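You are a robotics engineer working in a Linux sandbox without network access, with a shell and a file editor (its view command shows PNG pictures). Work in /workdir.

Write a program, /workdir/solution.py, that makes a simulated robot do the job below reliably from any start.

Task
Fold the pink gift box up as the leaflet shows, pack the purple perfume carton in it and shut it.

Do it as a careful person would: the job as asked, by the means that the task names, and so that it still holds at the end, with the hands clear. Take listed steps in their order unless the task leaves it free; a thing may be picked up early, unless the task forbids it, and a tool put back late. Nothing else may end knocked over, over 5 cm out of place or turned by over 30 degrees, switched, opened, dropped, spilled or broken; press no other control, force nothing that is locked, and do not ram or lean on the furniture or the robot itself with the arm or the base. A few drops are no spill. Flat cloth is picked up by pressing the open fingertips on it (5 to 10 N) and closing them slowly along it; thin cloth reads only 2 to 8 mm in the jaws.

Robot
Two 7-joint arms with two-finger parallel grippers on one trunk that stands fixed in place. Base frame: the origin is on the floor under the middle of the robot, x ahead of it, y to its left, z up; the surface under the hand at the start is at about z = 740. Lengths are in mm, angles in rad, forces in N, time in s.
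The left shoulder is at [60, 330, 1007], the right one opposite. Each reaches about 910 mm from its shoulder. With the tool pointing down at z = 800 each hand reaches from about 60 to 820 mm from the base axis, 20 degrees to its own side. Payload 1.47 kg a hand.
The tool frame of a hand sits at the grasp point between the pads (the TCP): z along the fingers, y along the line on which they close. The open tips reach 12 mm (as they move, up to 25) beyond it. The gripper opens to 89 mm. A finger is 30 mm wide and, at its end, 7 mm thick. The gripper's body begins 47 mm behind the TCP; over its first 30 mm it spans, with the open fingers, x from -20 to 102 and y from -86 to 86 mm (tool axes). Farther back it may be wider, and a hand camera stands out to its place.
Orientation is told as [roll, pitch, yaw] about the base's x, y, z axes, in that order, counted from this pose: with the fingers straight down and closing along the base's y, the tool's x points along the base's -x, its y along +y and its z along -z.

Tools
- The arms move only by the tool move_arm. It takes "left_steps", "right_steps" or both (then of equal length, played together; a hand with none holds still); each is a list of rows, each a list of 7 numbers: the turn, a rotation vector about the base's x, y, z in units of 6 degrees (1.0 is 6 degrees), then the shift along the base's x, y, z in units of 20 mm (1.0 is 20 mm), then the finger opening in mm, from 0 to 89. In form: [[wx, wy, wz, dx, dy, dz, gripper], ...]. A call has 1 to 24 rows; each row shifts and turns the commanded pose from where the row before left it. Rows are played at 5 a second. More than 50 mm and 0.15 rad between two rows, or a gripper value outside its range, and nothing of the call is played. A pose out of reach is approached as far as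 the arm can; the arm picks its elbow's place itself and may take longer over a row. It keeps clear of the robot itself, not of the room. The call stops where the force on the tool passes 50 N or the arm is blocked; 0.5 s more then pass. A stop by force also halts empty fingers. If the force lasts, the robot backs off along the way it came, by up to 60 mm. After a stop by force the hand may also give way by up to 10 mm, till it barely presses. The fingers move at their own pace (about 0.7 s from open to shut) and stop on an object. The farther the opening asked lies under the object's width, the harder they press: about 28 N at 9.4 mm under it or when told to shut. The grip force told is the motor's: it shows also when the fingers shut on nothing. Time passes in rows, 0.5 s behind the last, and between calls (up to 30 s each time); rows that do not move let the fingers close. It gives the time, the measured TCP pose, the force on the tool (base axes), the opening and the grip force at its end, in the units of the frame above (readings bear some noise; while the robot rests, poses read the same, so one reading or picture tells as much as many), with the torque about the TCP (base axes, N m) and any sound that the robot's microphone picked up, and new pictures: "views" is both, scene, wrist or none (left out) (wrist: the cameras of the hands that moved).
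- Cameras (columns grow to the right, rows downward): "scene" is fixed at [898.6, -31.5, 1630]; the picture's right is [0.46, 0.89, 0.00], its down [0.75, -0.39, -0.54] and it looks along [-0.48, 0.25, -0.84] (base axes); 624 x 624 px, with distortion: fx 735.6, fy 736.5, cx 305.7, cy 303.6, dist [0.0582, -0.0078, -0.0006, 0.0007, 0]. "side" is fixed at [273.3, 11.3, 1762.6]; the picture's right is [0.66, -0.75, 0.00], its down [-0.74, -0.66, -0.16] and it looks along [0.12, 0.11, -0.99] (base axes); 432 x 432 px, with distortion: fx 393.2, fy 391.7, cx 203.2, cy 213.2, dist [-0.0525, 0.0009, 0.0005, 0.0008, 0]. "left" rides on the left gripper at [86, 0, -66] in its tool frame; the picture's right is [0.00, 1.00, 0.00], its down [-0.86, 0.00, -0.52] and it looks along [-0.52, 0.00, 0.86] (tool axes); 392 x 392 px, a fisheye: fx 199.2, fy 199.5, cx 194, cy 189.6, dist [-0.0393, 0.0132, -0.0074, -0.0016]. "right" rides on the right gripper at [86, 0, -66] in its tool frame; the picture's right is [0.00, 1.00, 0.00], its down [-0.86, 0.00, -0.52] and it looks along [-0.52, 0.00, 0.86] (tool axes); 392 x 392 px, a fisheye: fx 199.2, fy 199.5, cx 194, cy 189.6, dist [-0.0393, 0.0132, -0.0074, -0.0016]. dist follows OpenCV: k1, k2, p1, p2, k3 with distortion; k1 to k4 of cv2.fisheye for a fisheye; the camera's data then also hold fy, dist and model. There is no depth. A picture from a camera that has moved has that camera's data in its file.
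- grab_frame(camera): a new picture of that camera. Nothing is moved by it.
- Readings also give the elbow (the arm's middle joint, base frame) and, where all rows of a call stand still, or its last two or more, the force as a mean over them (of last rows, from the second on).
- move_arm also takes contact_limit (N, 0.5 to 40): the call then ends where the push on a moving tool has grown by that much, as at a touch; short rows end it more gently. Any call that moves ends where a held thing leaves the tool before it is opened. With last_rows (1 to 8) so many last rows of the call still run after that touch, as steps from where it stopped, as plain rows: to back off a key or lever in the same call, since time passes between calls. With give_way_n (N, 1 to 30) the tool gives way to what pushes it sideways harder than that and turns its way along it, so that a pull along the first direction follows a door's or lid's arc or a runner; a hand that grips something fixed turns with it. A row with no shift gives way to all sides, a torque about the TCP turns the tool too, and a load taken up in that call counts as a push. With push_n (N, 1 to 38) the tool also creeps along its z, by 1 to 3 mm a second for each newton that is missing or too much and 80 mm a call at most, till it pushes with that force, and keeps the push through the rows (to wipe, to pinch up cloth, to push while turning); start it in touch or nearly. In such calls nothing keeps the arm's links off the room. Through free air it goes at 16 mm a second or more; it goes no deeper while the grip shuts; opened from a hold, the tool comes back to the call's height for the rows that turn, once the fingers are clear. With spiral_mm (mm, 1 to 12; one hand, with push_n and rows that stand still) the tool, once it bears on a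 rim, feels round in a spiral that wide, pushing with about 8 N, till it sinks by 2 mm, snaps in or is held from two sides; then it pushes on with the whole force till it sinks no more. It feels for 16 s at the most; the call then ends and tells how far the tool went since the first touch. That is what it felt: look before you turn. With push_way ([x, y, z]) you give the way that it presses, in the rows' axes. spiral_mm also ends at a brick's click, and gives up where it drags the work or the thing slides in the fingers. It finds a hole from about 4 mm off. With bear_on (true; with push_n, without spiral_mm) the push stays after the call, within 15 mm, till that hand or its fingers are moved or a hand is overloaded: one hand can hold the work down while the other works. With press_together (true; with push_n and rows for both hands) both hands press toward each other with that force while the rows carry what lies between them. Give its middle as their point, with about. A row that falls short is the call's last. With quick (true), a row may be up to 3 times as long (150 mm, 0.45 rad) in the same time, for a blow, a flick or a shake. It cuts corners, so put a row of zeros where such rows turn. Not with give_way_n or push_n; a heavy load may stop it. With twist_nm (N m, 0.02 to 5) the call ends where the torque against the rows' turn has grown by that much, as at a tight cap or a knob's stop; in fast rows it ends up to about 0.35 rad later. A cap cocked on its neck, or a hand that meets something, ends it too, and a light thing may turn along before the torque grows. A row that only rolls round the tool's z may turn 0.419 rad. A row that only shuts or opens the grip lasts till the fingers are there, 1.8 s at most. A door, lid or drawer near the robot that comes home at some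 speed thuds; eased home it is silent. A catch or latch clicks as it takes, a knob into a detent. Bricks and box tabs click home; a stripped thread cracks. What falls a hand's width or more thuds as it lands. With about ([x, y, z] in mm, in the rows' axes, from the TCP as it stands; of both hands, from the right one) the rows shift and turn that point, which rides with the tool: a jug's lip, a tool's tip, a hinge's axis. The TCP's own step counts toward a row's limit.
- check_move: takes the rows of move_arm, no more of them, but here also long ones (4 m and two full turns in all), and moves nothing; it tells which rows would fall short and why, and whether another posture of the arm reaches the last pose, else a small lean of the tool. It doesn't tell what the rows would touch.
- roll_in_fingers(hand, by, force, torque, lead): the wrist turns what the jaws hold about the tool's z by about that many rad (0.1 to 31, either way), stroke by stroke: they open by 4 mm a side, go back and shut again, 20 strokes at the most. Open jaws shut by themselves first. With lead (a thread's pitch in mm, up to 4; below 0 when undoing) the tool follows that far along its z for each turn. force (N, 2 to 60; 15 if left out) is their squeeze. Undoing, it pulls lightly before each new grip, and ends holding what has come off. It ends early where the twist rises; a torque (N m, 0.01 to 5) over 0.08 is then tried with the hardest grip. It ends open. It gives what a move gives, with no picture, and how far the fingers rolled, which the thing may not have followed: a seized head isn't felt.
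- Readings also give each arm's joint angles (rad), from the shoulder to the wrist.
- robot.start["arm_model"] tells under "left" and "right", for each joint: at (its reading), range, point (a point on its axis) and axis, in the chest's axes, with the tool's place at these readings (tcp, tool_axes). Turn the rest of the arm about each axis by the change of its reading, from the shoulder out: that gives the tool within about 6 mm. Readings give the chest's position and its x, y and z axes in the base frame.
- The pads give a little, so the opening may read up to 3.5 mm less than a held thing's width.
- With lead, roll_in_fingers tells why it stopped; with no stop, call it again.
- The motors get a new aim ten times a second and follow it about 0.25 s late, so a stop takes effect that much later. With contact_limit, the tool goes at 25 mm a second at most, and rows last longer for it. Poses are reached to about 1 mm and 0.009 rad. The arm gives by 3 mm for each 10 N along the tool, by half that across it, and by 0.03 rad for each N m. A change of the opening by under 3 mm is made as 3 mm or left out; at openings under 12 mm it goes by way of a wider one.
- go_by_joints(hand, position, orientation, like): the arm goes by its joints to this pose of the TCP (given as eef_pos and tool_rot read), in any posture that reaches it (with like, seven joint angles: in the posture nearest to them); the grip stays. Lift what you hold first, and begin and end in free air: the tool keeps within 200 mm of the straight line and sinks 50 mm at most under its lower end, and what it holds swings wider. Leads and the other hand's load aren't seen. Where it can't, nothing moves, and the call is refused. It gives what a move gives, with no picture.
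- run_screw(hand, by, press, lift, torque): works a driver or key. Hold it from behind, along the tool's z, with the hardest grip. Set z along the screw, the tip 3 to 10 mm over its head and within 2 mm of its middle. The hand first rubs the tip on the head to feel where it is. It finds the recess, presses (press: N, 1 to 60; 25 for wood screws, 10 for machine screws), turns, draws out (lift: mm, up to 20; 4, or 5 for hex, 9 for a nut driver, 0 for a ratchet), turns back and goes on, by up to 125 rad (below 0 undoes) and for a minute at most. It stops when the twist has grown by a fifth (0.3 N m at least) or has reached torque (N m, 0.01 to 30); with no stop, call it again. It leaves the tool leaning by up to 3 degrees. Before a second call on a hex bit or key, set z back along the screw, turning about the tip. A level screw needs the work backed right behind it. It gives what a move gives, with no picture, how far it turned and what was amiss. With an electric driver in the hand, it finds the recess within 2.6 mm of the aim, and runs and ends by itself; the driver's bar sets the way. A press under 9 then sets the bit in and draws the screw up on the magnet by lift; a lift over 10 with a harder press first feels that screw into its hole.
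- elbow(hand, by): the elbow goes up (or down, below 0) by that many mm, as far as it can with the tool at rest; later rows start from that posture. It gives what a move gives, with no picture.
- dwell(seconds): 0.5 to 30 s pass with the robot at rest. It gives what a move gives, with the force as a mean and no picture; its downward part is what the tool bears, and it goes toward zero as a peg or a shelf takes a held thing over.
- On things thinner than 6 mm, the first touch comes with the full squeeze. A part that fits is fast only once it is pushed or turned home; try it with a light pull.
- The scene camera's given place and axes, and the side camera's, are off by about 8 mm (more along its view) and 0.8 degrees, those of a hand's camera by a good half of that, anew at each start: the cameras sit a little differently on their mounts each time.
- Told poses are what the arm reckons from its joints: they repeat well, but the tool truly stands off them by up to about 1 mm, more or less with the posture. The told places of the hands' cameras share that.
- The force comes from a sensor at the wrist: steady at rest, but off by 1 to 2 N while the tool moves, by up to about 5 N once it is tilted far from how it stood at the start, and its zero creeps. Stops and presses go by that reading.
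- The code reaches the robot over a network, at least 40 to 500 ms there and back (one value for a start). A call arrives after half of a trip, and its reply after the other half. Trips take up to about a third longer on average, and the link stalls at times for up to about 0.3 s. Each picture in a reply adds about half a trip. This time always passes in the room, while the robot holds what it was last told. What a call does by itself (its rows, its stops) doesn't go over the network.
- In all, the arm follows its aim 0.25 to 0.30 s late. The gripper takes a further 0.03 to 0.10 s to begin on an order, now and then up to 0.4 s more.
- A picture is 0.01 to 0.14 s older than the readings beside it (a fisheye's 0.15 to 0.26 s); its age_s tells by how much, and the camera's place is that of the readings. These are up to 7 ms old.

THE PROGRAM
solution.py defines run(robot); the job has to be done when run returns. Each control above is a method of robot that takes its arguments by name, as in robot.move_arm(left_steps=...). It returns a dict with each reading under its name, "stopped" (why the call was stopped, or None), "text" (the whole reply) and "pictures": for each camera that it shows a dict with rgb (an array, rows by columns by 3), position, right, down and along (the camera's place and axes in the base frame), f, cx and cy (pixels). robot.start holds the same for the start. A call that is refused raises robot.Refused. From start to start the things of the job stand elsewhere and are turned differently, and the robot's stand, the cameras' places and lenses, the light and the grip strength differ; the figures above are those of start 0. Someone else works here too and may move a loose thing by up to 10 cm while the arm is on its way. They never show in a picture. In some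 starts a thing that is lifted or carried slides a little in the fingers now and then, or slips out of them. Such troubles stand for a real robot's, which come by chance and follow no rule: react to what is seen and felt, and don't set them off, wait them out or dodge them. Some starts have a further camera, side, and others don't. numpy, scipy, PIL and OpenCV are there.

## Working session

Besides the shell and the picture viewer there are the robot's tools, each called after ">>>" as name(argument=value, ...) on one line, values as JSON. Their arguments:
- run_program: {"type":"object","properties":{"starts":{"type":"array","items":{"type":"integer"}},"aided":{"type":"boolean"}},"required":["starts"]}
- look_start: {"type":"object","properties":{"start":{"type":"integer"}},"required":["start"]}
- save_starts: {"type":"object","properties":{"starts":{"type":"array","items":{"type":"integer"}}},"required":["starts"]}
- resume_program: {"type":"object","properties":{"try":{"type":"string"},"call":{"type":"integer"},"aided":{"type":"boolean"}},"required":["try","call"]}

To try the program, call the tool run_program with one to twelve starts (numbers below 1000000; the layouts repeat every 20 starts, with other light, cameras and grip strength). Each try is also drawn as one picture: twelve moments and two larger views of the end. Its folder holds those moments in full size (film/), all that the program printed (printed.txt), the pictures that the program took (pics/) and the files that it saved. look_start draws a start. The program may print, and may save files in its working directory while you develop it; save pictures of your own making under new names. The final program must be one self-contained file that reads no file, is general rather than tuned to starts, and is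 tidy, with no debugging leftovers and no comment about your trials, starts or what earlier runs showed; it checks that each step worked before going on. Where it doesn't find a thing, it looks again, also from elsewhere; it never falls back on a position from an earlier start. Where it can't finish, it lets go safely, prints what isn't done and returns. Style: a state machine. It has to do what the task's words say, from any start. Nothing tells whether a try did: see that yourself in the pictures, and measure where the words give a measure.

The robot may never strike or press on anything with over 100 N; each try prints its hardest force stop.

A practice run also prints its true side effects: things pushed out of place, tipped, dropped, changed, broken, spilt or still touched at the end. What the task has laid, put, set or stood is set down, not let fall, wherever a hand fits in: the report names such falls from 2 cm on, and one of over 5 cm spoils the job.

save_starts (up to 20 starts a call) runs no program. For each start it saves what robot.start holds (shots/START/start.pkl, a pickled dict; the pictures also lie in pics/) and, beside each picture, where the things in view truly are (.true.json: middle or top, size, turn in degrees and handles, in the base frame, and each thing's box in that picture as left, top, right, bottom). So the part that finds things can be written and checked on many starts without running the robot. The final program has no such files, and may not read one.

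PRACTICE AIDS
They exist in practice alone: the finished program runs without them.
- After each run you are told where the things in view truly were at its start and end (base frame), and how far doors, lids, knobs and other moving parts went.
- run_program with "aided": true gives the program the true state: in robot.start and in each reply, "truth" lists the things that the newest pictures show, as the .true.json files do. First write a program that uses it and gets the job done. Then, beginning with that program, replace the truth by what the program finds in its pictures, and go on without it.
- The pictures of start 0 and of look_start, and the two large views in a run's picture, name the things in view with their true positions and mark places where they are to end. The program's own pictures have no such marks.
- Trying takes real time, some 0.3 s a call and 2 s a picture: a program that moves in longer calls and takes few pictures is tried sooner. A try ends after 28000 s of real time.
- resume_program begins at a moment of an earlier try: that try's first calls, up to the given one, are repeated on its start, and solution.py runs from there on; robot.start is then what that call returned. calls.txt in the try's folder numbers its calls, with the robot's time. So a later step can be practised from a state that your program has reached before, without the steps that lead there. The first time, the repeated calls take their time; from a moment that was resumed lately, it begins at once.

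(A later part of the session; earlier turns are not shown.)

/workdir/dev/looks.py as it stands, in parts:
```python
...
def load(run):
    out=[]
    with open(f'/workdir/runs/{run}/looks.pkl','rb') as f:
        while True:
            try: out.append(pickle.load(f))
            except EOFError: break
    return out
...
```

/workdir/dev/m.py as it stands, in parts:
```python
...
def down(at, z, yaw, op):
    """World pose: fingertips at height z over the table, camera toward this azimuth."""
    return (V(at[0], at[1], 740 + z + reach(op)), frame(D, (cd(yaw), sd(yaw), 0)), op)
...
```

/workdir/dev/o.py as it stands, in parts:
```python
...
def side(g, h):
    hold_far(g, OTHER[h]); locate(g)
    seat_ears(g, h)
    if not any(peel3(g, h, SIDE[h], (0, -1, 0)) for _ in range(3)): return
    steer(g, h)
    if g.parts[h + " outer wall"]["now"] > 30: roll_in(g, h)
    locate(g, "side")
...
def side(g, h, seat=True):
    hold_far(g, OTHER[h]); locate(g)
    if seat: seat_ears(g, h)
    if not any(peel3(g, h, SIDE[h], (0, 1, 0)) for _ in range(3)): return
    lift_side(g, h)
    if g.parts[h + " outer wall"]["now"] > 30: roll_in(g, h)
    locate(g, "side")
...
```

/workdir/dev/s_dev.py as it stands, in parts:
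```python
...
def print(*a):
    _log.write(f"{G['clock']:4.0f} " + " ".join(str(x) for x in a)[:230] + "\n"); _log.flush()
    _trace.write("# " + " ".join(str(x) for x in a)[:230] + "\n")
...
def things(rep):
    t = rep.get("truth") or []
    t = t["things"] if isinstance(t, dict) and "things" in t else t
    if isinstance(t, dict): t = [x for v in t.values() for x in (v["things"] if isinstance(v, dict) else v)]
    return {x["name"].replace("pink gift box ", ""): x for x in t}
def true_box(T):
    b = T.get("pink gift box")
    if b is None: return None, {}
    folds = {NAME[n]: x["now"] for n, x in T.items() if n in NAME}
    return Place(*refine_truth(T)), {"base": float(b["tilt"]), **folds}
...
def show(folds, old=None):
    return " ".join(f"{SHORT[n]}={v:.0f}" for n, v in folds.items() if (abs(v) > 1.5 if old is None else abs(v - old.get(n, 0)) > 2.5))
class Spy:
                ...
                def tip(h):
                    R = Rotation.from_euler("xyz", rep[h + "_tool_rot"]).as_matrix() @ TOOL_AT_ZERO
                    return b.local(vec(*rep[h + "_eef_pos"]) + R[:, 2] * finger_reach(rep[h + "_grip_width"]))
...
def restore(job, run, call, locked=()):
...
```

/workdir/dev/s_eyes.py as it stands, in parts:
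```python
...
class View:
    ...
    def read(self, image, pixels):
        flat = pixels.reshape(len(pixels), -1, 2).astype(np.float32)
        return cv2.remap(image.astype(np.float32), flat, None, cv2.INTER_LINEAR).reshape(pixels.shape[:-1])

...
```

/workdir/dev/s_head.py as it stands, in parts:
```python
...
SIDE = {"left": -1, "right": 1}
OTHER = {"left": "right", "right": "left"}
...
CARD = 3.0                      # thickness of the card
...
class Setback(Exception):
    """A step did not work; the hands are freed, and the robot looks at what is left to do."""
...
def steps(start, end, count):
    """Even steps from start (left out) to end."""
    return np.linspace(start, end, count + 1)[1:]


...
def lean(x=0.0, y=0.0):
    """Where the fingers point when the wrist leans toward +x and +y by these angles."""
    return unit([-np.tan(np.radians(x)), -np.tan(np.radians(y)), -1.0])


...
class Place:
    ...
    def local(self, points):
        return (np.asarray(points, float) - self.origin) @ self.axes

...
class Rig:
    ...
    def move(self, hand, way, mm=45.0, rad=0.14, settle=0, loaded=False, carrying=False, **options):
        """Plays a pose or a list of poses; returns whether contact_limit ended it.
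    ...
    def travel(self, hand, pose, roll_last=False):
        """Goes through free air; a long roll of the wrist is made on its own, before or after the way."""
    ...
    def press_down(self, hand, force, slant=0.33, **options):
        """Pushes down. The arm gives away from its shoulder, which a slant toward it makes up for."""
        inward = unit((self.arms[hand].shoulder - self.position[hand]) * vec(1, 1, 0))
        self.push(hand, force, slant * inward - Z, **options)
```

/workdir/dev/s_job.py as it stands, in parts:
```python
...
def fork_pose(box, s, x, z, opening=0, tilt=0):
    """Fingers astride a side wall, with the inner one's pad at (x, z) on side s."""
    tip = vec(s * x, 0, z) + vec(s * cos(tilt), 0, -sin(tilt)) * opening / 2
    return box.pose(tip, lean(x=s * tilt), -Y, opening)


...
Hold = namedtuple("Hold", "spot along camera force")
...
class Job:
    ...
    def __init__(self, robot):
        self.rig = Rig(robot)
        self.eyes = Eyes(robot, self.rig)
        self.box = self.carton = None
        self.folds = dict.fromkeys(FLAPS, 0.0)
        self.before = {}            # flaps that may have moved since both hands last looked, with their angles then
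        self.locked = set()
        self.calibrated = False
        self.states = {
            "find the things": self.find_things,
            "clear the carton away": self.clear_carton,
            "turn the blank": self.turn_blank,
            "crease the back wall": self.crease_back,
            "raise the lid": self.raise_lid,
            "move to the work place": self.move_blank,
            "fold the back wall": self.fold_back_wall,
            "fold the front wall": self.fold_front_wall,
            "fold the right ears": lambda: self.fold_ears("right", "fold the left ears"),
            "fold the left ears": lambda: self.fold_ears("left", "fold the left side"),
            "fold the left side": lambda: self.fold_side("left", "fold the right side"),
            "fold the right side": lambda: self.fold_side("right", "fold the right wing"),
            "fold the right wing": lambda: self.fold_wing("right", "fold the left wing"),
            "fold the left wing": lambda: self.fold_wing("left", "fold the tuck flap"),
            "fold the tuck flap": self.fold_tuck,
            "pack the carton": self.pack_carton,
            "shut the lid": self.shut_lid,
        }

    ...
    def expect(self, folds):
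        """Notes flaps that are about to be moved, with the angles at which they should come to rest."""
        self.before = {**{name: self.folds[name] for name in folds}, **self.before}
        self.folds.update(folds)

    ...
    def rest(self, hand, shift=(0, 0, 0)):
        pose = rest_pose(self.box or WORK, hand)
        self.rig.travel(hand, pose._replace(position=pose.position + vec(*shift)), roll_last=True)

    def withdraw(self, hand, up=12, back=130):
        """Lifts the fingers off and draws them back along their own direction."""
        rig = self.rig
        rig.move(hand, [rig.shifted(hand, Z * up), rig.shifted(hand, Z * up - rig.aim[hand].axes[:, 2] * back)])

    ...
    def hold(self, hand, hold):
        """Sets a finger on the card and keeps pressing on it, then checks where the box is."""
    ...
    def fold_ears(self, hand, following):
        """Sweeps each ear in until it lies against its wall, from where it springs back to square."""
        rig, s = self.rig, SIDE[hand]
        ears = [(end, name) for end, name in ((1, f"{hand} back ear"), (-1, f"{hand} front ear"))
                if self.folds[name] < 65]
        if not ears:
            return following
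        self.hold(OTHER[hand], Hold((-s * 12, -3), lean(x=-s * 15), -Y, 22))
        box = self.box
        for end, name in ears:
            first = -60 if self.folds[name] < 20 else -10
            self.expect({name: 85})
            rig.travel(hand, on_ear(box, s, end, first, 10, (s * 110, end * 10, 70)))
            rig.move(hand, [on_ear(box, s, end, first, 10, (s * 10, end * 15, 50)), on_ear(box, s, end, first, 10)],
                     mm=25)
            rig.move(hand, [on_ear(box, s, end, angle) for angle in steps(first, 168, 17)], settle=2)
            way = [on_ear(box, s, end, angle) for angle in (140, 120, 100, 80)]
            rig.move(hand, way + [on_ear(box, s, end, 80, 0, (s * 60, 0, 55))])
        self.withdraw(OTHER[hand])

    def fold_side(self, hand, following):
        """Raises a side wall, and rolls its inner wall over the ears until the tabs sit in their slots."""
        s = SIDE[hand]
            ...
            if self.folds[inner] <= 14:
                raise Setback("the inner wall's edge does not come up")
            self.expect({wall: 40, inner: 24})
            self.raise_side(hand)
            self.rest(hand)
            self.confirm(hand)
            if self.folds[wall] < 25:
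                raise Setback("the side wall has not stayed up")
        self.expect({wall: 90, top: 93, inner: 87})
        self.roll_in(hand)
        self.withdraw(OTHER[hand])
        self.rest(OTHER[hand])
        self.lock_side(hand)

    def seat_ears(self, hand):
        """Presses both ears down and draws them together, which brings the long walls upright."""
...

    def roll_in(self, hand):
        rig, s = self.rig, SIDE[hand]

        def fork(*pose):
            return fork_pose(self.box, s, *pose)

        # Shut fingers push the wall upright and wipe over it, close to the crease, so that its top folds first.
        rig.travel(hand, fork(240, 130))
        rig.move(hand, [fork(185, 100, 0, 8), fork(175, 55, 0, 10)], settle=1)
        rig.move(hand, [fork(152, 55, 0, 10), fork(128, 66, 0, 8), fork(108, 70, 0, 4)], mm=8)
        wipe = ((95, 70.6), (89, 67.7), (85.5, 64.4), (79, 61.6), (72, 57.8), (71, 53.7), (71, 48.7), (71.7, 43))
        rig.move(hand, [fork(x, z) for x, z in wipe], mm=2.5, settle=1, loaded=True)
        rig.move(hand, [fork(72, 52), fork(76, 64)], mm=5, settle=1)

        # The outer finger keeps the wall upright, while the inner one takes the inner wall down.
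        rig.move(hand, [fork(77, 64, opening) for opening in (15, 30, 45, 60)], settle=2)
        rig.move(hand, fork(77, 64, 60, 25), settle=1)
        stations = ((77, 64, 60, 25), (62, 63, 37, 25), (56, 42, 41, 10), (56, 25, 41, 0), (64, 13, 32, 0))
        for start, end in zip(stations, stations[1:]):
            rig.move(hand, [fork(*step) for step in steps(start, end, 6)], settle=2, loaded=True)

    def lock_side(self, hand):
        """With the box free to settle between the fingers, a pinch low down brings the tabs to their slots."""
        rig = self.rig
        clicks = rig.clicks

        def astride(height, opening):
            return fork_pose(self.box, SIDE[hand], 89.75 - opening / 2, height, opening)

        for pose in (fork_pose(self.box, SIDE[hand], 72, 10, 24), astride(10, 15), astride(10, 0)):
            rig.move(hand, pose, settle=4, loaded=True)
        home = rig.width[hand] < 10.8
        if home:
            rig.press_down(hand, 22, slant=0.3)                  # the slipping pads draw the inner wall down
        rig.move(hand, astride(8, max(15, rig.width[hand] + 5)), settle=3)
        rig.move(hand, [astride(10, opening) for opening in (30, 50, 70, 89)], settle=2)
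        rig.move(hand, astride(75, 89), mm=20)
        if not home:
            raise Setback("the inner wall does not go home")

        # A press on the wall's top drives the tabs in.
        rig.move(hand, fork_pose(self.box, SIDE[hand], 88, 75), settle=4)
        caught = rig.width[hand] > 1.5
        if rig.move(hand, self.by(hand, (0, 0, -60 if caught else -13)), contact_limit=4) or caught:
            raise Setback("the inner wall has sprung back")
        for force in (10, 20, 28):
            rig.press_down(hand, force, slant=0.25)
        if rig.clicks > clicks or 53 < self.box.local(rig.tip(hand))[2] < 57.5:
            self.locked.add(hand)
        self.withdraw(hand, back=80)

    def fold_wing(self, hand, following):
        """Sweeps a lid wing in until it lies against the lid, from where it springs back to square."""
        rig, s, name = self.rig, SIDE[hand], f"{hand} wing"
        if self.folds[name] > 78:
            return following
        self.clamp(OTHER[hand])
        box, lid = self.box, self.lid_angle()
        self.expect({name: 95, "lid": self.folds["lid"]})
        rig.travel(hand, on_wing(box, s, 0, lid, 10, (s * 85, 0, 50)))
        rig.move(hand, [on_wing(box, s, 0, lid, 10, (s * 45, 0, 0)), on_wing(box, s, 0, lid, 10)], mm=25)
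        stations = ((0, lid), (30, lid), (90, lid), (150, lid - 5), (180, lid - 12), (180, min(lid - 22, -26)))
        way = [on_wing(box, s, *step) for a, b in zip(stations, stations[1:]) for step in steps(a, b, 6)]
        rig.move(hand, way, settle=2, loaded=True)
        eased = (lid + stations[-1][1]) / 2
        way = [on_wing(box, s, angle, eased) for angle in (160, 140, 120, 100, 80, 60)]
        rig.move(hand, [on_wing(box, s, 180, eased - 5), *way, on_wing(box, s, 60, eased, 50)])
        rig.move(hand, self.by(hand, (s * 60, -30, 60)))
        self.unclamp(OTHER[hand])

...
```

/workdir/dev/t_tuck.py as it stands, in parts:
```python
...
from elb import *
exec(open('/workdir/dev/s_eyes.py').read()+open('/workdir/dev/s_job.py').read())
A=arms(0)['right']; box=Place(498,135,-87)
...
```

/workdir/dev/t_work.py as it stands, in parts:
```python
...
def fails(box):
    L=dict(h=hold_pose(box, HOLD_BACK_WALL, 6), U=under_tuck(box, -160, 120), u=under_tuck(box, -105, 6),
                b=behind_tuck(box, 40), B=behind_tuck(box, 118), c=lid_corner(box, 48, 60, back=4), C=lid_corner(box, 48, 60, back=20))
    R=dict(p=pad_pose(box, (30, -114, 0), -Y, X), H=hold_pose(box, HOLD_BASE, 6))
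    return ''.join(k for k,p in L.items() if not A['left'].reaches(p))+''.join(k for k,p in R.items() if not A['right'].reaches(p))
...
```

```bash
cd /workdir; cat dev/looks.py | head -30; cat > dev/walls.py <<'E'
import sys,glob,pickle
for d in sorted(sum((glob.glob(f'/workdir/runs/{r}_start*') for r in sys.argv[1:]),[])):
    f=open(d+'/looks.pkl','rb'); out={}
    while True:
        try: r=pickle.load(f)
        except Exception: break
        if r['kind']!='box': continue
        T=r['truth']; g=lambda n: f"{T[n]['now']:.0f}" if n in T else '--'
        st=r['state'].replace('fold the ','')
        if st in('back wall','front wall','left ears'): out[st]=f"{g('back wall')}/{g('front wall')}"
        if 'side' in st and len(r['views'])==1: out[st]=f"{g('back wall')}/{g('front wall')} e{g(st[:-4]+'back ear')},{g(st[:-4]+'front ear')} A{g(st[:-4]+'outer wall')},{g(st[:-4]+'wall top')},{g(st[:-4]+'inner wall')}"
    if len(out)>3: print(d[-11:].strip('/'),*(f"[{v}]" for k,v in out.items()))
E
python3 dev/walls.py 065 068
```

```text
import pickle, glob, numpy as np, cv2
def load(run):
    out=[]
    with open(f'/workdir/runs/{run}/looks.pkl','rb') as f:
        while True:
            try: out.append(pickle.load(f))
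            except EOFError: break
    return out
def montage(ims,cols,name,scale=1):
    ims=[cv2.resize(i,None,fx=scale,fy=scale,interpolation=cv2.INTER_AREA if scale<1 else cv2.INTER_CUBIC) if scale!=1 else i for i in ims]
    ims+= [np.zeros_like(ims[0])]*(-len(ims)%cols)
    cv2.imwrite(name,np.vstack([np.hstack(ims[i:i+cols]) for i in range(0,len(ims),cols)])[...,::-1])
065_start1 [--/--] [--/--] [--/--] [81/86 e84,84 A44,--,--] [88/88 e88,85 A40,--,--]
065_start11 [--/--] [--/--] [--/--] [81/87 e85,85 A44,--,--] [88/88 e84,85 A39,--,--]
065_start13 [--/--] [--/--] [--/--] [81/87 e84,85 A40,--,--] [88/88 e84,86 A42,--,--]
065_start2 [--/--] [--/--] [--/--] [81/87 e84,86 A40,--,--] [88/88 e87,86 A40,--,--]
065_start3 [--/--] [--/--] [--/--] [82/86 e83,85 A38,--,--] [88/88 e83,86 A39,--,--]
065_start4 [--/--] [--/--] [--/--] [82/86 e84,86 A41,--,--] [88/88 e84,85 A44,--,--]
065_start5 [--/--] [--/--] [--/--] [82/84 e84,85 A40,--,--] [88/88 e84,86 A39,--,--]
065_start9 [--/--] [--/--] [--/--] [82/89 e84,86 A44,--,--] [88/88 e85,87 A41,--,--]
068_start0 [--/--] [--/--] [--/--] [81/88 e86,86 A44,--,--] [88/88 e86,89 A42,3,--]
068_start12 [--/--] [--/--] [--/--] [81/86 e84,85 A45,--,--] [88/88 e84,85 A44,1,--]
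068_start15 [--/--] [--/--] [--/--] [81/88 e84,86 A42,--,--] [88/88 e85,86 A41,--,--]
068_start16 [--/--] [--/--] [--/--] [82/86 e85,86 A36,--,--]
068_start17 [--/--] [--/--] [--/--] [81/86 e87,85 A44,--,--] [88/88 e84,86 A44,1,--]
068_start19 [--/--] [--/--] [--/--] [82/86 e84,87 A39,--,--] [88/88 e84,87 A37,3,--]
068_start2 [--/--] [--/--] [--/--] [81/88 e84,87 A40,--,--] [88/88 e88,88 A38,3,--]
068_start6 [--/--] [--/--] [--/--] [82/86 e83,85 A37,--,--] [88/88 e84,86 A39,3,--]
068_start8 [--/--] [--/--] [--/--] [82/86 e84,86 A39,--,--] [88/88 e84,86 A35,1,--]
```

```bash
cd /workdir; python3 - <<'E'
import sys; sys.path.insert(0,'dev')
from looks import *
for run in ('068_start16','068_start0','068_start15','065_start5','071_start16'):
    o=[]
    for r in load(run):
        if r['kind']!='box' or not r['result']: continue
        T=r['truth']; g=lambda n: f"{T[n]['now']:.0f}" if n in T else '-'
        if any(k in r['state'] for k in ('fold the back','front','ears','side')): o.append(f"{r['state'][9:16].replace(' ','')}:{g('back wall')}({r['result'][1]['back']:.0f})/{g('front wall')}({r['result'][1]['front']:.0f})")
    print(run,*o)
E
grep "seat_ears" runs/068_start16/trace.txt | cut -c1-90
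```

```text
068_start16 backwa:59(59)/-(-1) backwa:-(90)/-(0) frontw:90(91)/1(-0) frontw:87(87)/1(7) frontw:-(85)/-(87) righte:84(85)/87(87) righte:-(80)/-(81) leftea:78(79)/80(81) leftea:-(79)/-(79) leftsi:79(79)/78(79) leftsi:82(80)/87(86) leftsi:82(79)/87(87) leftsi:82(79)/86(87)
068_start0 backwa:60(61)/-(1) backwa:-(90)/-(1) frontw:90(91)/1(1) frontw:88(87)/1(6) frontw:-(84)/-(90) righte:84(84)/89(90) righte:-(81)/-(81) leftea:80(81)/80(82) leftea:-(80)/-(81) leftsi:80(80)/80(82) leftsi:81(80)/88(88) leftsi:81(79)/88(88) leftsi:-(87)/-(88) rights:88(87)/88(88) rights:88(87)/88(86) rights:88(87)/88(86) rights:-(88)/89(90)
068_start15 backwa:-(59)/-(-2) backwa:59(59)/-(-1) backwa:-(90)/-(-1) frontw:89(90)/1(-1) frontw:87(86)/1(12) frontw:-(85)/-(88) righte:84(85)/88(88) righte:-(81)/-(81) leftea:79(80)/80(81) leftea:-(80)/-(80) leftsi:80(80)/79(80) leftsi:81(80)/88(88) leftsi:81(79)/88(88) leftsi:-(85)/-(88) rights:88(86)/88(89) rights:88(86)/88(88) rights:88(86)/88(88) rights:-(87)/-(89)
065_start5 backwa:59(59)/-(0) backwa:-(89)/-(0) frontw:89(89)/1(1) frontw:86(86)/1(9) frontw:-(84)/-(88) righte:83(84)/87(88) righte:-(79)/-(81) leftea:79(79)/80(81) leftea:-(79)/-(80) leftsi:79(78)/79(79) leftsi:82(80)/85(85) leftsi:82(81)/84(85) leftsi:-(86)/-(88) rights:88(87)/88(89) rights:88(87)/88(89) rights:88(87)/88(89) rights:-(88)/-(89)
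071_start16 leftsi:85(84)/86(87) leftsi:-(86)/-(87) leftsi:87(86)/87(87) leftsi:-(86)/-(87) leftsi:86(86)/86(87) leftsi:-(85)/-(86) leftsi:86(85)/86(86) leftsi:-(85)/-(87) leftsi:85(84)/86(88)
c306 476.9 fold_side/seat_ears l [-92.2  -0.2  64.1] F[-0.6  0.2 -0.1] w79.6 q[  1   8   9
c307 478.8 fold_side/seat_ears l [-91.5   1.9  54.1] F[-0.4  0.6  5.8] w80.4 q[  1  10   9
c308 483.1 fold_side/seat_ears l [-91.2   2.9  51.3] F[-0.1  0.5  5.7] w52.4 q[  1   9   9
c309 484.9 fold_side/seat_ears l [-92.1   0.1 119.5] F[-0.8  0.5 -0.3] w52.0 q[  1   1   8
```

```bash
cd /workdir; for r in 069 070; do cut -c1-200 runs/${r}_start16/log.txt | sed 's/Lfe=[-0-9]*//; s/Lbe=[-0-9]*//; s/R[a-zA-Z]*=[-0-9]*//g' | tr -s ' '; done; grep -A12 "== fold the left side" runs/068_start16/log.txt | cut -c1-140
```

```text
 0 pinched 9.2 [0.9 0.4 2.5] [-0.2 1.1 0. ] 741.0 -86.0 LC=110 LA=90 LB=70 front=86 back=83 
 606 open 30.0 [ 0. 0.2 -0.5] [-9.2 0.7 0. ] 742.0 -86.0 LC=91 LA=88 LB=65 front=86 back=83 
 608 up20 30.4 [-0.2 0.4 -0.5] [-10.3 -0.2 0. ] 749.0 -86.0 base=2 LC=92 LA=88 LB=64 front=86 back=83 
 610 up40 30.4 [-0.4 -0.3 -0.6] [-11.3 -0.2 0. ] 768.0 -86.0 base=3 LC=92 LA=88 LB=63 front=86 back=83 
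 611 up75 30.4 [-0.1 0.2 -0.8] [-10.3 -0.2 0. ] 802.0 -86.0 base=3 LC=92 LA=88 LB=63 front=86 back=83 
 606 down8 9.2 [-89.7 0.1 9.5] [ 0.5 -2.8 8. ] [-0.2 1.1 0. ] 741.0 -86.0 LC=110 LA=90 LB=70 front=86 back=83 
 608 down6 9.2 [-89.7 0.2 9.5] [ 0.5 -4.8 13.2] [-0.2 1.1 0. ] 741.0 -86.0 LC=110 LA=90 LB=70 front=86 back=83 
 609 down4 9.2 [-89.7 0.3 9.2] [ 0.3 -5.8 15.5] [-0.2 1.1 0. ] 741.0 -86.0 LC=108 LA=90 LB=72 front=86 back=83 
 611 down2 9.2 [-90.1 0.8 8. ] [ 1.6 -6.6 19.2] [-0.2 1.1 0. ] 742.0 -86.0 LC=107 LA=90 LB=73 front=86 back=83 
 613 open15 15.2 [-90. 0.2 4.8] [-0.1 0.3 -0.3] [-0.2 1.1 0. ] 741.0 -86.0 LC=106 LA=90 LB=72 front=86 back=83 
 614 open 30.4 [-90.1 0.4 8.9] [-0.2 0.1 -0.5] [-0.2 1.1 0. ] 741.0 -86.0 LC=106 LA=90 LB=72 front=86 back=83 
 616 up30 30.4 [-90.3 -0. 30.6] [ 0.2 0.5 -0.5] [-0.2 1.1 0. ] 741.0 -86.0 LB=72 LC=106 LA=90 front=86 back=83 
 618 pinch22 9.2 [-90.1 0.2 27.3] [-2. -3.8 12.5] [-0.2 1.1 0. ] 741.0 -86.0 LB=73 LC=107 LA=90 front=86 back=83 
 620 down18 9.2 [-89.9 0.4 27.2] [-2.4 -8.8 24.5] [-0.2 1.1 0. ] 741.0 -86.0 LB=73 LC=107 LA=90 front=86 back=83 
 622 down14 9.6 [-90. 0.5 27. ] [ -1.7 -12.2 32.7] [-0.2 1.1 0. ] 742.0 -86.0 LB=74 LC=106 LA=90 front=86 back=83 
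 624 heard: click, click
 624 down10 9.6 [-89.8 1. 25.3] [ -1.5 -14.4 38.6] [-0.2 1.1 0. ] 742.0 -86.0 LB=82 LC=98 LA=90 front=88 back=87 
 626 open 29.6 [-89.3 0.3 12. ] [-0.2 -0.1 -0.2] [-0.2 1.1 0. ] 741.0 -86.0 LC=98 LA=90 LB=81 front=88 back=88 
 463 == fold the left side c296 real 786
 473    look1 c304 (501,138,-86) d[-1.  0.] 131/162 err[0.1 0.1]-0.3   
 511    look1 c327 (501,137,-86) d[-0.  0.] 129/153 err[ 0.5 -0.7]-0.2 front=86 LC=14  
 538    look1 c344 (501,137,-86) d[-0.  0.] 126/155 err[ 0.4 -0.8]-0.2 LC=25  
 558    stop: stopped in row 5 (left hand): the held thing left the tool; the commanded pose is now the measured one
 566    look1 c361 (501,137,-86) d[-0. -0.] 82/112 err[ 0.5 -0.9]-0.2 LA=30 LC=29  
 625    look2 c396 NONE (393,166,-92) d[ -36. -106.] 48/287 err[-37.1 159.8]87.7 base=4 front=105 back=120 lid=10 Lfe=-60 Lbe=90 Lw=58 LA=90
 625 looking at the box: the box is not to be made out
 641    look2 c404 NONE (444,150,-81) d[-17. -56.] 46/368 err[-36.7 176.5]86.2 base=0 front=80 lid=25 tuck=-5 Lfe=-50 Lbe=85 Lw=-2 LA=2 LB=-
 641 looking at the box: the box is not to be made out
 657    look2 c411 NONE (580,105,-100) d[38. 76.] 0/463 err[-158.1  251.3]66.9 front=89 lid=-1 tuck=-0 Lfe=84 Lw=11 LA=90 LB=93 LC=87 RA=90 
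 657 looking at the box: the box is not to be made out
 657 Not done: fold the left side, fold the right side, fold the right wing, fold the left wing, fold the tuck flap, pack the carton, shut t
```

```bash
cd /workdir
cat > dev/x_hi.py <<'E'
def RESUME(job):
    restore(job,"068_start16",377); rig=job.rig; hand="left"; s=-1; box=job.box
    def say(n):
        G["pics"] = []; T = {}
        for c in ("right", "scene", "left"):
            r = rig.robot.grab_frame(camera=c); T.update(things(r))
        b, f = true_box(T); print(n, rig.width[hand], box.local(rig.tip(hand)), rig.force[hand] @ box.axes, box.local(b.origin)[:2], show({k:v for k,v in f.items() if 'ear' not in k and 'right' not in k}))
    def astride(height, opening): return fork_pose(box, s, 89.75 - opening / 2, height, opening)
    job.confirm=lambda *a: None
    job.hold("right", Hold((-s * 42, -3), lean(x=-s * 22), -s * X, 22))
    for pose in (fork_pose(box, s, 72, 10, 24), astride(10, 15), astride(10, 0)):
        rig.move(hand, pose, settle=4, loaded=True)
    say("low")
    rig.move(hand, astride(10, 13), settle=3, loaded=True); say("loose")
    rig.move(hand, astride(27, 13), mm=4, settle=2, loaded=True); say("up")
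    rig.move(hand, astride(27, 0), settle=4, loaded=True); say("high")
    for f in (20,30,38):
        rig.press_down(hand, f, slant=0.3); say(f"drag{f}")
    rig.move(hand, astride(22, 30), settle=3); say("open")
E
dev/build s_eyes.py "$(cat dev/x_hi.py)"
```

```text
(no output)
```

>>> resume_program(try="070_start16", call=377, aided=true)

```text
start 16: the program ran to its end; ended at 638 s after 41 calls; force stops 0; side effects: gift box is still touched; picture: runs/072_start16/film.png
truly, at the start (base frame, mm): pink gift box middle [376.0, 27.0, 741.0], turned -46.0 degrees; purple perfume carton middle [387.0, -323.0, 758.0], turned 102.0 degrees; pink gift box inside top [379.0, 30.0, 743.0], turned -46.0 degrees; pink gift box lid middle [492.0, 138.0, 741.0], turned to -0.0 degrees (shut 90.0, open 0.0); pink gift box left lid wing middle [422.0, 211.0, 741.0], turned to 0.0 degrees (shut 90.0, open 0.0); pink gift box back wall middle [435.0, 83.0, 741.0], turned to -0.0 degrees (shut 90.0, open 0.0); pink gift box left back ear middle [355.0, 164.0, 741.0], turned to 0.0 degrees (shut 90.0, open 0.0); pink gift box tuck flap middle [546.0, 190.0, 741.0], turned to -0.0 degrees (shut 90.0, open 0.0); pink gift box left outer wall middle [293.0, 114.0, 741.0], turned to -0.0 degrees (shut 90.0, open 0.0); pink gift box right lid wing middle [562.0, 65.0, 741.0], turned to 0.0 degrees (shut 90.0, open 0.0); pink gift box left wall top middle [273.0, 136.0, 741.0], turned to 0.0 degrees (shut 90.0, open 0.0); pink gift box right back ear middle [512.0, 0.0, 741.0], turned to 0.0 degrees (shut 90.0, open 0.0); pink gift box left inner wall middle [252.0, 157.0, 741.0], turned to 0.0 degrees (shut 90.0, open 0.0); pink gift box right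 inner wall middle [500.0, -102.0, 741.0], turned to 0.0 degrees (shut 90.0, open 0.0); pink gift box right outer wall middle [459.0, -59.0, 741.0], turned to -0.0 degrees (shut 90.0, open 0.0); pink gift box front wall middle [318.0, -28.0, 741.0], turned to 0.0 degrees (shut 90.0, open 0.0)
truly, at the end (base frame, mm): pink gift box middle [502.0, 139.0, 741.0], turned -86.0 degrees; purple perfume carton middle [387.0, -323.0, 758.0], turned 102.0 degrees; pink gift box inside top [506.0, 139.0, 743.0], turned -86.0 degrees; pink gift box left inner wall middle [496.0, 225.0, 769.0], turned to 96.0 degrees (shut 90.0, open 0.0); pink gift box left outer wall middle [496.0, 232.0, 768.0], turned to 89.5 degrees (shut 90.0, open 0.0); pink gift box left front ear middle [464.0, 226.0, 768.0], turned to 89.4 degrees (shut 90.0, open 0.0); pink gift box left wall top middle [496.0, 229.0, 795.0], turned to 83.2 degrees (shut 90.0, open 0.0); pink gift box left back ear middle [527.0, 231.0, 768.0], turned to 89.4 degrees (shut 90.0, open 0.0); pink gift box right front ear middle [476.0, 45.0, 768.0], turned to 85.2 degrees (shut 90.0, open 0.0); pink gift box right back ear middle [539.0, 48.0, 768.0], turned to 84.1 degrees (shut 90.0, open 0.0); pink gift box front wall middle [447.0, 135.0, 768.0], turned to 87.9 degrees (shut 90.0, open 0.0); pink gift box right outer wall middle [509.0, 19.0, 742.0], turned to 0.3 degrees (shut 90.0, open 0.0); pink gift box back wall middle [557.0, 142.0, 768.0], turned to 87.8 degrees (shut 90.0, open 0.0); pink gift box right wall top middle [511.0, -11.0, 742.0], turned to 0.0 degrees (shut 90.0, open 0.0); pink gift box left lid wing middle [554.0, 243.0, 848.0], turned to -1.2 degrees (shut 90.0, open 0.0); pink gift box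 right lid wing middle [567.0, 41.0, 848.0], turned to 0.1 degrees (shut 90.0, open 0.0)
truly, parts that move: pink gift box lid turns from 90 (shut) to 0 (open) degrees: -0 at the start, -1.1 to -0 on the way, -1.1 at the end; pink gift box left lid wing turns from 90 (shut) to 0 (open) degrees: 0 at the start, -1.2 to 0 on the way, -1.2 at the end; pink gift box back wall turns from 90 (shut) to 0 (open) degrees: -0 at the start, -0 to 87.8 on the way, 87.8 at the end; pink gift box left back ear turns from 90 (shut) to 0 (open) degrees: 0 at the start, 0 to 90.1 on the way, 89.4 at the end; pink gift box tuck flap turns from 90 (shut) to 0 (open) degrees: -0 at the start, -0 to 0.1 on the way, 0.1 at the end; pink gift box left outer wall turns from 90 (shut) to 0 (open) degrees: -0 at the start, -0 to 90.2 on the way, 89.5 at the end; pink gift box right lid wing turns from 90 (shut) to 0 (open) degrees: 0 at the start, 0 to 0.1 on the way, 0.1 at the end; pink gift box left wall top turns from 90 (shut) to 0 (open) degrees: 0 at the start, 0 to 84.4 on the way, 83.2 at the end
```

```bash
cd /workdir; dev/lg 1
```

```text
/workdir/runs/072_start16/
 610    stop: stopped in row 5 (left hand): the held thing left the tool; the commanded pose is now the measured one
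 615 low 9.2 [-91.5   0.   11.3] [-2.  -2.2  5.7] [-1.7  1. ] LC=110 LA=90 LB=70 front=86 back=83
 617 loose 14.0 [-89.3  -0.1  10. ] [ 0.7 -0.4 -0.1] [-1.8 -0. ] LC=108 LA=90 LB=67 front=86 back=83
 620 up 14.0 [-89.4   0.1  26. ] [ 1.2 -1.2  0.3] [-1.8 -0. ] LB=64 LC=107 LA=89 front=86 back=83
 627 high 9.2 [-91.4  -0.   26.5] [-2.5  0.6 -0.4] [-1.8 -0. ] LB=67 LC=113 LA=90 front=85 back=83
 629 drag20 9.6 [-91.5   0.1  25.1] [-1.8 -4.9 22.6] [-1.7  1. ] LB=76 LC=104 LA=90 front=85 back=83
 632 drag30 9.6 [-91.1   0.9  22.3] [-2.5 -4.8 31.7] [-1.7  1. ] LB=80 LC=101 LA=90 front=85 back=83
 635    heard: click, click
 635 drag38 9.6 [-91.4   1.1  21.1] [-0.7 -5.6 41.1] [-1.7  1. ] LB=84 LC=96 LA=90 front=88 back=88
 638 open 30.4 [-90.   -7.9   3.2] [-0.1  0.   0.3] [-1.7  1. ] LC=96 LA=90 LB=83 front=88 back=88
```

```bash
cd /workdir; python3 - <<'E'
p='/workdir/dev/s_job.py'; s=open(p).read()
old=s[s.index("    def lock_side("):s.index("    def fold_wing(")]
new='''    def lock_side(self, hand):
        rig, s = self.rig, SIDE[hand]
        clicks = rig.clicks

        def astride(height, opening):
            return fork_pose(self.box, s, 89.75 - opening / 2, height, opening)

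        # A pinch low down brings the tabs over their slots; one high up, where the pads grip, draws them down.
        for pose in (fork_pose(self.box, s, 72, 10, 24), astride(10, 15), astride(10, 0)):
            rig.move(hand, pose, settle=4, loaded=True)
        home = rig.width[hand] < 10.8
        if home:
            rig.move(hand, astride(10, 13), settle=3, loaded=True)
            rig.move(hand, astride(27, 13), mm=4, settle=2, loaded=True)
            rig.move(hand, astride(27, 0), settle=4, loaded=True)
            for force in (20, 32):
                rig.press_down(hand, force, slant=0.3)
            rig.move(hand, astride(38, 15), settle=3)
        rig.move(hand, [astride(22, opening) for opening in (30, 50, 70, 85)], settle=2)
        rig.move(hand, astride(75, 85), mm=20)
        if not home:
            raise Setback("the inner wall does not go home")

        # A press on the wall's top drives the tabs right in.
        rig.move(hand, fork_pose(self.box, s, 88, 75), settle=4)
        if rig.width[hand] > 1.5:
            raise Setback("the inner wall has sprung back")
        rig.move(hand, fork_pose(self.box, s, 88, 62), settle=1)
        for force in (10, 20, 28):
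            rig.press_down(hand, force, slant=0.25)
        if rig.clicks > clicks or 53 < self.box.local(rig.tip(hand))[2] < 56:
            self.locked.add(hand)
        self.withdraw(hand, back=80)

'''
s=s.replace(old,new)
s=s.replace("""        self.withdraw(OTHER[hand])
        self.rest(OTHER[hand])
        self.lock_side(hand)
""","""        self.lock_side(hand)
        self.withdraw(OTHER[hand])
""")
open(p,'w').write(s)
E
dev/build s_eyes.py '
STOP_AT="fold the right wing"
def RESUME(job):
    restore(job,"068_start16",377); job.expect({"left wall":90,"left top":93,"left inner":87}); rig=job.rig; hand="left"
    def astride(height, opening): return fork_pose(job.box, -1, 89.75 - opening / 2, height, opening)
    for pose in (fork_pose(job.box, -1, 72, 10, 24), astride(10, 15), astride(10, 0), astride(10,30), astride(10,85), astride(175,85)):
        rig.move(hand, pose, settle=4, loaded=True)
    job.take_stock(); job.run("fold the left side")
'
```

```text
(no output)
```

>>> resume_program(try="070_start16", call=377, aided=true)

```text
start 16: the program ran to its end; ended at 924 s after 182 calls; force stops 0; side effects: none; picture: runs/073_start16/film.png
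truly, at the start (base frame, mm): pink gift box middle [376.0, 27.0, 741.0], turned -46.0 degrees; purple perfume carton middle [387.0, -323.0, 758.0], turned 102.0 degrees; pink gift box inside top [379.0, 30.0, 743.0], turned -46.0 degrees; pink gift box lid middle [492.0, 138.0, 741.0], turned to -0.0 degrees (shut 90.0, open 0.0); pink gift box left lid wing middle [422.0, 211.0, 741.0], turned to 0.0 degrees (shut 90.0, open 0.0); pink gift box back wall middle [435.0, 83.0, 741.0], turned to -0.0 degrees (shut 90.0, open 0.0); pink gift box left back ear middle [355.0, 164.0, 741.0], turned to 0.0 degrees (shut 90.0, open 0.0); pink gift box tuck flap middle [546.0, 190.0, 741.0], turned to -0.0 degrees (shut 90.0, open 0.0); pink gift box left outer wall middle [293.0, 114.0, 741.0], turned to -0.0 degrees (shut 90.0, open 0.0); pink gift box right lid wing middle [562.0, 65.0, 741.0], turned to 0.0 degrees (shut 90.0, open 0.0); pink gift box left wall top middle [273.0, 136.0, 741.0], turned to 0.0 degrees (shut 90.0, open 0.0); pink gift box right back ear middle [512.0, 0.0, 741.0], turned to 0.0 degrees (shut 90.0, open 0.0); pink gift box left inner wall middle [252.0, 157.0, 741.0], turned to 0.0 degrees (shut 90.0, open 0.0); pink gift box right inner wall middle [500.0, -102.0, 741.0], turned to 0.0 degrees (shut 90.0, open 0.0); pink gift box right outer wall middle [459.0, -59.0, 741.0], turned to -0.0 degrees (shut 90.0, open 0.0); pink gift box front wall middle [318.0, -28.0, 741.0], turned to 0.0 degrees (shut 90.0, open 0.0)
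truly, at the end (base frame, mm): pink gift box middle [495.0, 136.0, 741.0], turned -86.0 degrees; purple perfume carton middle [387.0, -323.0, 758.0], turned 102.0 degrees; pink gift box inside top [499.0, 136.0, 743.0], turned -86.0 degrees; pink gift box right lid wing middle [559.0, 39.0, 848.0], turned to 0.1 degrees (shut 90.0, open 0.0); pink gift box tuck flap middle [555.0, 140.0, 922.0], turned to 0.1 degrees (shut 90.0, open 0.0); pink gift box lid middle [552.0, 140.0, 847.0], turned to -0.9 degrees (shut 90.0, open 0.0); pink gift box right front ear middle [469.0, 42.0, 768.0], turned to 85.0 degrees (shut 90.0, open 0.0); pink gift box right back ear middle [532.0, 46.0, 767.0], turned to 83.9 degrees (shut 90.0, open 0.0); pink gift box front wall middle [440.0, 132.0, 768.0], turned to 86.3 degrees (shut 90.0, open 0.0); pink gift box right outer wall middle [503.0, 16.0, 742.0], turned to 0.0 degrees (shut 90.0, open 0.0); pink gift box left lid wing middle [546.0, 241.0, 848.0], turned to -1.2 degrees (shut 90.0, open 0.0); pink gift box back wall middle [550.0, 139.0, 768.0], turned to 88.7 degrees (shut 90.0, open 0.0); pink gift box right wall top middle [505.0, -14.0, 742.0], turned to 0.0 degrees (shut 90.0, open 0.0); pink gift box right inner wall middle [507.0, -43.0, 742.0], turned to -0.0 degrees (shut 90.0, open 0.0); pink gift box left inner wall middle [487.0, 271.0, 785.0], turned to 77.8 degrees (shut 90.0, open 0.0); pink gift box left wall top middle [486.0, 282.0, 761.0], turned to 24.6 degrees (shut 90.0, open 0.0)
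truly, parts that move: pink gift box lid turns from 90 (shut) to 0 (open) degrees: -0 at the start, -1.1 to -0 on the way, -0.9 at the end; pink gift box left lid wing turns from 90 (shut) to 0 (open) degrees: 0 at the start, -1.2 to 0 on the way, -1.2 at the end; pink gift box back wall turns from 90 (shut) to 0 (open) degrees: -0 at the start, -0 to 92.6 on the way, 88.7 at the end; pink gift box left back ear turns from 90 (shut) to 0 (open) degrees: 0 at the start, 0 to 101.6 on the way, 78.1 at the end; pink gift box tuck flap turns from 90 (shut) to 0 (open) degrees: -0 at the start, -0 to 0.1 on the way, 0.1 at the end; pink gift box left outer wall turns from 90 (shut) to 0 (open) degrees: -0 at the start, -0 to 90.6 on the way, 18.6 at the end; pink gift box right lid wing turns from 90 (shut) to 0 (open) degrees: 0 at the start, 0 to 0.1 on the way, 0.1 at the end; pink gift box left wall top turns from 90 (shut) to 0 (open) degrees: 0 at the start, -15.6 to 77.8 on the way, 24.6 at the end
```

```bash
cd /workdir; dev/lg 1 | cut -c1-170; grep "lock_side\|press_down" $(ls -d runs/*/ | tail -1)trace.txt | sed 's/ q\[.*//; s/fold_side.//; s/press_down.//' | cut -d' ' -f3- | head -40
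```

```text
/workdir/runs/073_start16/
 617    look2 c11 (501,142,-86) d[-4.  1.] 259/322 err[ 0.4 -0.6]-0.2 front=86 back=82 Lfe=84 Lbe=85 LA=49 LB=93 LC=87 Rfe=84 Rbe=85 RC=-4 BAD LC=87/59 LB=93/44 
 617 == fold the left side c11 real 47
 628    look1 c17 (501,142,-86) d[-0. -0.] 81/110 err[ 0.2 -0.7]-0.2  BAD LC=87/59 
 704    look2 c59 (501,141,-86) d[ 1. -1.] 262/285 err[ 1.3 -0.3]-0.4 back=87 LA=39 LB=14  
 716    look1 c65 (501,141,-86) d[-0.  0.] 83/99 err[ 0.9 -0.1]-0.3   
 790    look2 c105 (500,139,-86) d[ 1. -1.] 295/313 err[ 0.8 -0.5]-0.2 LA=13  
 801    look1 c111 (500,140,-86) d[-0.  0.] 107/113 err[ 0.3 -0.3]-0.1   
 828    look1 c125 (500,140,-86) d[-0.  0.] 111/129 err[ 0.5 -0.5]-0.1 LA=23 LC=18  
 828 fold the left side: the side wall has not stayed up
 835    look2 c132 (498,138,-86) d[ 2. -2.] 292/313 err[ 0.4 -0.2]-0.2 LA=18 LC=88  
 846    look1 c138 (498,138,-86) d[-0.  0.] 103/110 err[-0. -0.]-0.1   
 874    look1 c152 (498,138,-86) d[-0. -0.] 108/126 err[ 1.  -0.4]-0.1 LA=21 LC=22  
 874 fold the left side: the side wall has not stayed up
 881    look2 c159 (496,136,-86) d[ 1. -2.] 289/317 err[0.8 0.2]-0.2 LA=18 LC=84  
 892    look1 c165 (496,137,-86) d[-0. -0.] 101/110 err[0.4 0.2]-0.1   
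 919    look1 c179 (496,137,-86) d[-0.  0.] 108/125 err[ 0.3 -0.7]-0.1 LC=22  
 919 fold the left side: the side wall has not stayed up
 924 Not done: fold the left side, fold the right side, fold the right wing, fold the left wing, fold the tuck flap, pack the carton, shut the lid.
push r [43.1 -4.2  8.3] F[ 2.4 -3.3 25.5] w0.0
lock_side l [-83.8  -0.4   8.8] F[ 2.2 -1.1 -4.3] w25.2
lock_side l [-87.4   0.1   8.1] F[ 5.   0.1 -5.7] w18.0
lock_side l [-91.8   0.3   8.1] F[-2.7  0.3 -5.2] w9.2
lock_side l [-89.8   0.6  10. ] F[1.8 0.5 0. ] w13.6
lock_side l [-89.5   0.4  27.2] F[ 2.2 -0.7 -0.9] w13.6
lock_side l [-91.4   0.7  27.5] F[-2.3  0.8  1.8] w9.6
push l [-91.8   0.7  27.1] F[-1.7 -3.9 22. ] w9.2
push l [-92.    0.6  27. ] F[-1.6 -5.7 35.1] w9.2
lock_side l [-89.   -4.4  22.1] F[ 1.   0.8 -0.2] w15.2
lock_side/arrive l [-89.   -4.4  22.1] F[ 0.6  0.6 -0.2] w15.6
lock_side l [-90.1   0.1  22.4] F[-0.2 -0.1 -0.2] w84.8
lock_side l [-89.9  -0.3  74.8] F[0.1 0.1 0. ] w84.8
lock_side l [-88.2   0.2  74.4] F[-0.  -0.2 -0.1] w0.0
lock_side l [-88.1  -0.1  61.9] F[0.1 0.2 0.2] w0.0
push l [-88.6  -1.4  55.9] F[ 0.7 -1.3 10.1] w0.0
push l [-88.5  -1.4  55.4] F[ 0.3 -4.5 21.5] w0.0
push l [-88.6  -1.6  55.3] F[ 0.6 -7.2 28.8] w0.0
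lock_side/withdraw l [-89.5  -5.8 134.1] F[-0.  -0.5 -0.5] w0.0
push r [42.1 -3.6  8.3] F[ 1.8 -2.6 23.5] w0.0
lock_side l [-84.1  -0.1   9.7] F[1.4 0.5 0.9] w24.0
lock_side l [-89.8  -0.2   9.5] F[ 1.5 -0.4  0.7] w14.8
lock_side l [-90.9   0.2  10.3] F[-0.1 -1.3  3.2] w3.2
lock_side l [-90.1  -0.2  10.1] F[0.5 0.8 0.7] w12.8
lock_side l [-90.2   0.4  26.5] F[ 0.1 -0.6  0. ] w12.8
lock_side l [-90.6   0.4  27.3] F[-0.6 -0.2  2.1] w3.2
push l [-90.6   0.4  26.8] F[-0.1 -3.7 21.5] w3.2
push l [-91.    1.2  20.3] F[ 0.  -3.1 33.5] w3.2
lock_side l [-91.   -7.4  21.8] F[-0.5  0.3 -0.1] w14.8
lock_side/arrive l [-90.9  -7.3  21.8] F[-0.4  0.3 -0.2] w14.8
lock_side l [-90.5   0.   22.5] F[-0.9  0.9  1. ] w85.2
lock_side l [-88.8  -0.7  74.6] F[-0.3  0.4 -0.2] w84.8
lock_side l [-88.5   0.   74.4] F[-0.1  0.6 -0.2] w0.0
lock_side l [-88.6   0.4  62.1] F[ 0.   0.2 -0.5] w0.0
push l [-89.4  -1.9  41.5] F[1.  4.6 8.1] w0.0
push l [-90.9  -5.7  29.5] F[-0.6  0.5 14.1] w0.0
push l [-91.1  -3.7  28.2] F[ 0.8  2.  28.6] w0.0
lock_side/withdraw l [-91.7 -12.8 106.5] F[ 0.2  0.6 -0.2] w0.0
push r [42.7 -3.8  8.4] F[ 1.9 -3.2 25.1] w0.0
push r [42.5 -2.4  8.1] F[ 3.  -3.  25.5] w0.0
```

```bash
cd /workdir; python3 - <<'E'
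p='/workdir/dev/s_job.py'; s=open(p).read()
old=s[s.index("    def roll_in("):s.index("    def lock_side(")]
new='''    def roll_in(self, hand, creased):
        rig, s = self.rig, SIDE[hand]

        def fork(*pose):
            return fork_pose(self.box, s, *pose)

        rig.travel(hand, fork(240, 130))
        if creased:
            astride = (70, 76, 89, 30)
            rig.move(hand, [fork(140, 130, 89), fork(90, 130, 89), fork(75, 125, 89, 30)])
        else:
            # Shut fingers push the wall upright and wipe over it, close to the crease, so that its top folds first.
            astride = (77, 64, 60, 25)
            rig.move(hand, [fork(185, 100, 0, 8), fork(175, 55, 0, 10)], settle=1)
            rig.move(hand, [fork(152, 55, 0, 10), fork(128, 66, 0, 8), fork(108, 70, 0, 4)], mm=8)
            wipe = ((95, 70.6), (89, 67.7), (85.5, 64.4), (79, 61.6), (72, 57.8), (71, 53.7), (71, 48.7), (71.7, 43))
            rig.move(hand, [fork(x, z) for x, z in wipe], mm=2.5, settle=1, loaded=True)
            rig.move(hand, [fork(72, 52), fork(76, 64)], mm=5, settle=1)
            rig.move(hand, [fork(77, 64, opening) for opening in (15, 30, 45, 60)], settle=2)

        # The outer finger keeps the wall upright, while the inner one takes the inner wall down.
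        rig.move(hand, fork(*astride), mm=20, settle=1)
        stations = (astride, (62, 63, 37, 25), (56, 42, 41, 10), (56, 25, 41, 0), (64, 13, 32, 0))
        for start, end in zip(stations, stations[1:]):
            rig.move(hand, [fork(*step) for step in steps(start, end, 6)], settle=2, loaded=True)

'''
s=s.replace(old,new)
s=s.replace("""        self.expect({wall: 90, top: 93, inner: 87})
        self.roll_in(hand)
""","""        creased = self.folds[top] + self.folds[inner] > 75
        self.expect({wall: 90, top: 93, inner: 87})
        self.roll_in(hand, creased)
""")
s=s.replace("home = rig.width[hand] < 10.8","home = abs(rig.width[hand] - 3 * CARD) < 1.8")
s=s.replace("""            astride = (70, 76, 89, 30)
            rig.move(hand, [fork(140, 130, 89), fork(90, 130, 89), fork(75, 125, 89, 30)])
""","""            astride = (35, 80, 70, 30)
            rig.move(hand, [fork(140, 130, 89), fork(60, 130, 89), fork(72, 125, 89, 35)], settle=1)
            rig.move(hand, [fork(72, 78, 89, 35), fork(50, 84, 89, 35), fork(23, 88, 89, 35)], mm=6, settle=1)
""")
s=s.replace("""        rig.move(hand, fork(*astride), mm=20, settle=1)
        stations = (astride,""","""        stations = (astride,""")
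s=s.replace("""            astride = (35, 80, 70, 30)
""","""            astride = (23, 88, 89, 35)
""").replace("fork(23, 88, 89, 35)]","fork(*astride)]")
s=s.replace("""(15, 30, 45, 60)], settle=2)

""","""(15, 30, 45, 60)], settle=2)
            rig.move(hand, fork(*astride), settle=1)

""")
open(p,'w').write(s)
E
dev/build s_eyes.py '
STOP_AT="fold the right wing"
def RESUME(job):
    restore(job,"068_start16",377); job.expect({"left wall":90,"left top":93,"left inner":87}); rig=job.rig; hand="left"; job.TRIES=2
    def astride(height, opening): return fork_pose(job.box, -1, 89.75 - opening / 2, height, opening)
    for pose in (fork_pose(job.box, -1, 72, 10, 24), astride(10, 15), astride(10, 0), astride(10,30), astride(10,85), astride(175,85)):
        rig.move(hand, pose, settle=4, loaded=True)
    job.take_stock(); job.run("fold the left side")
'
```

```text
(no output)
```

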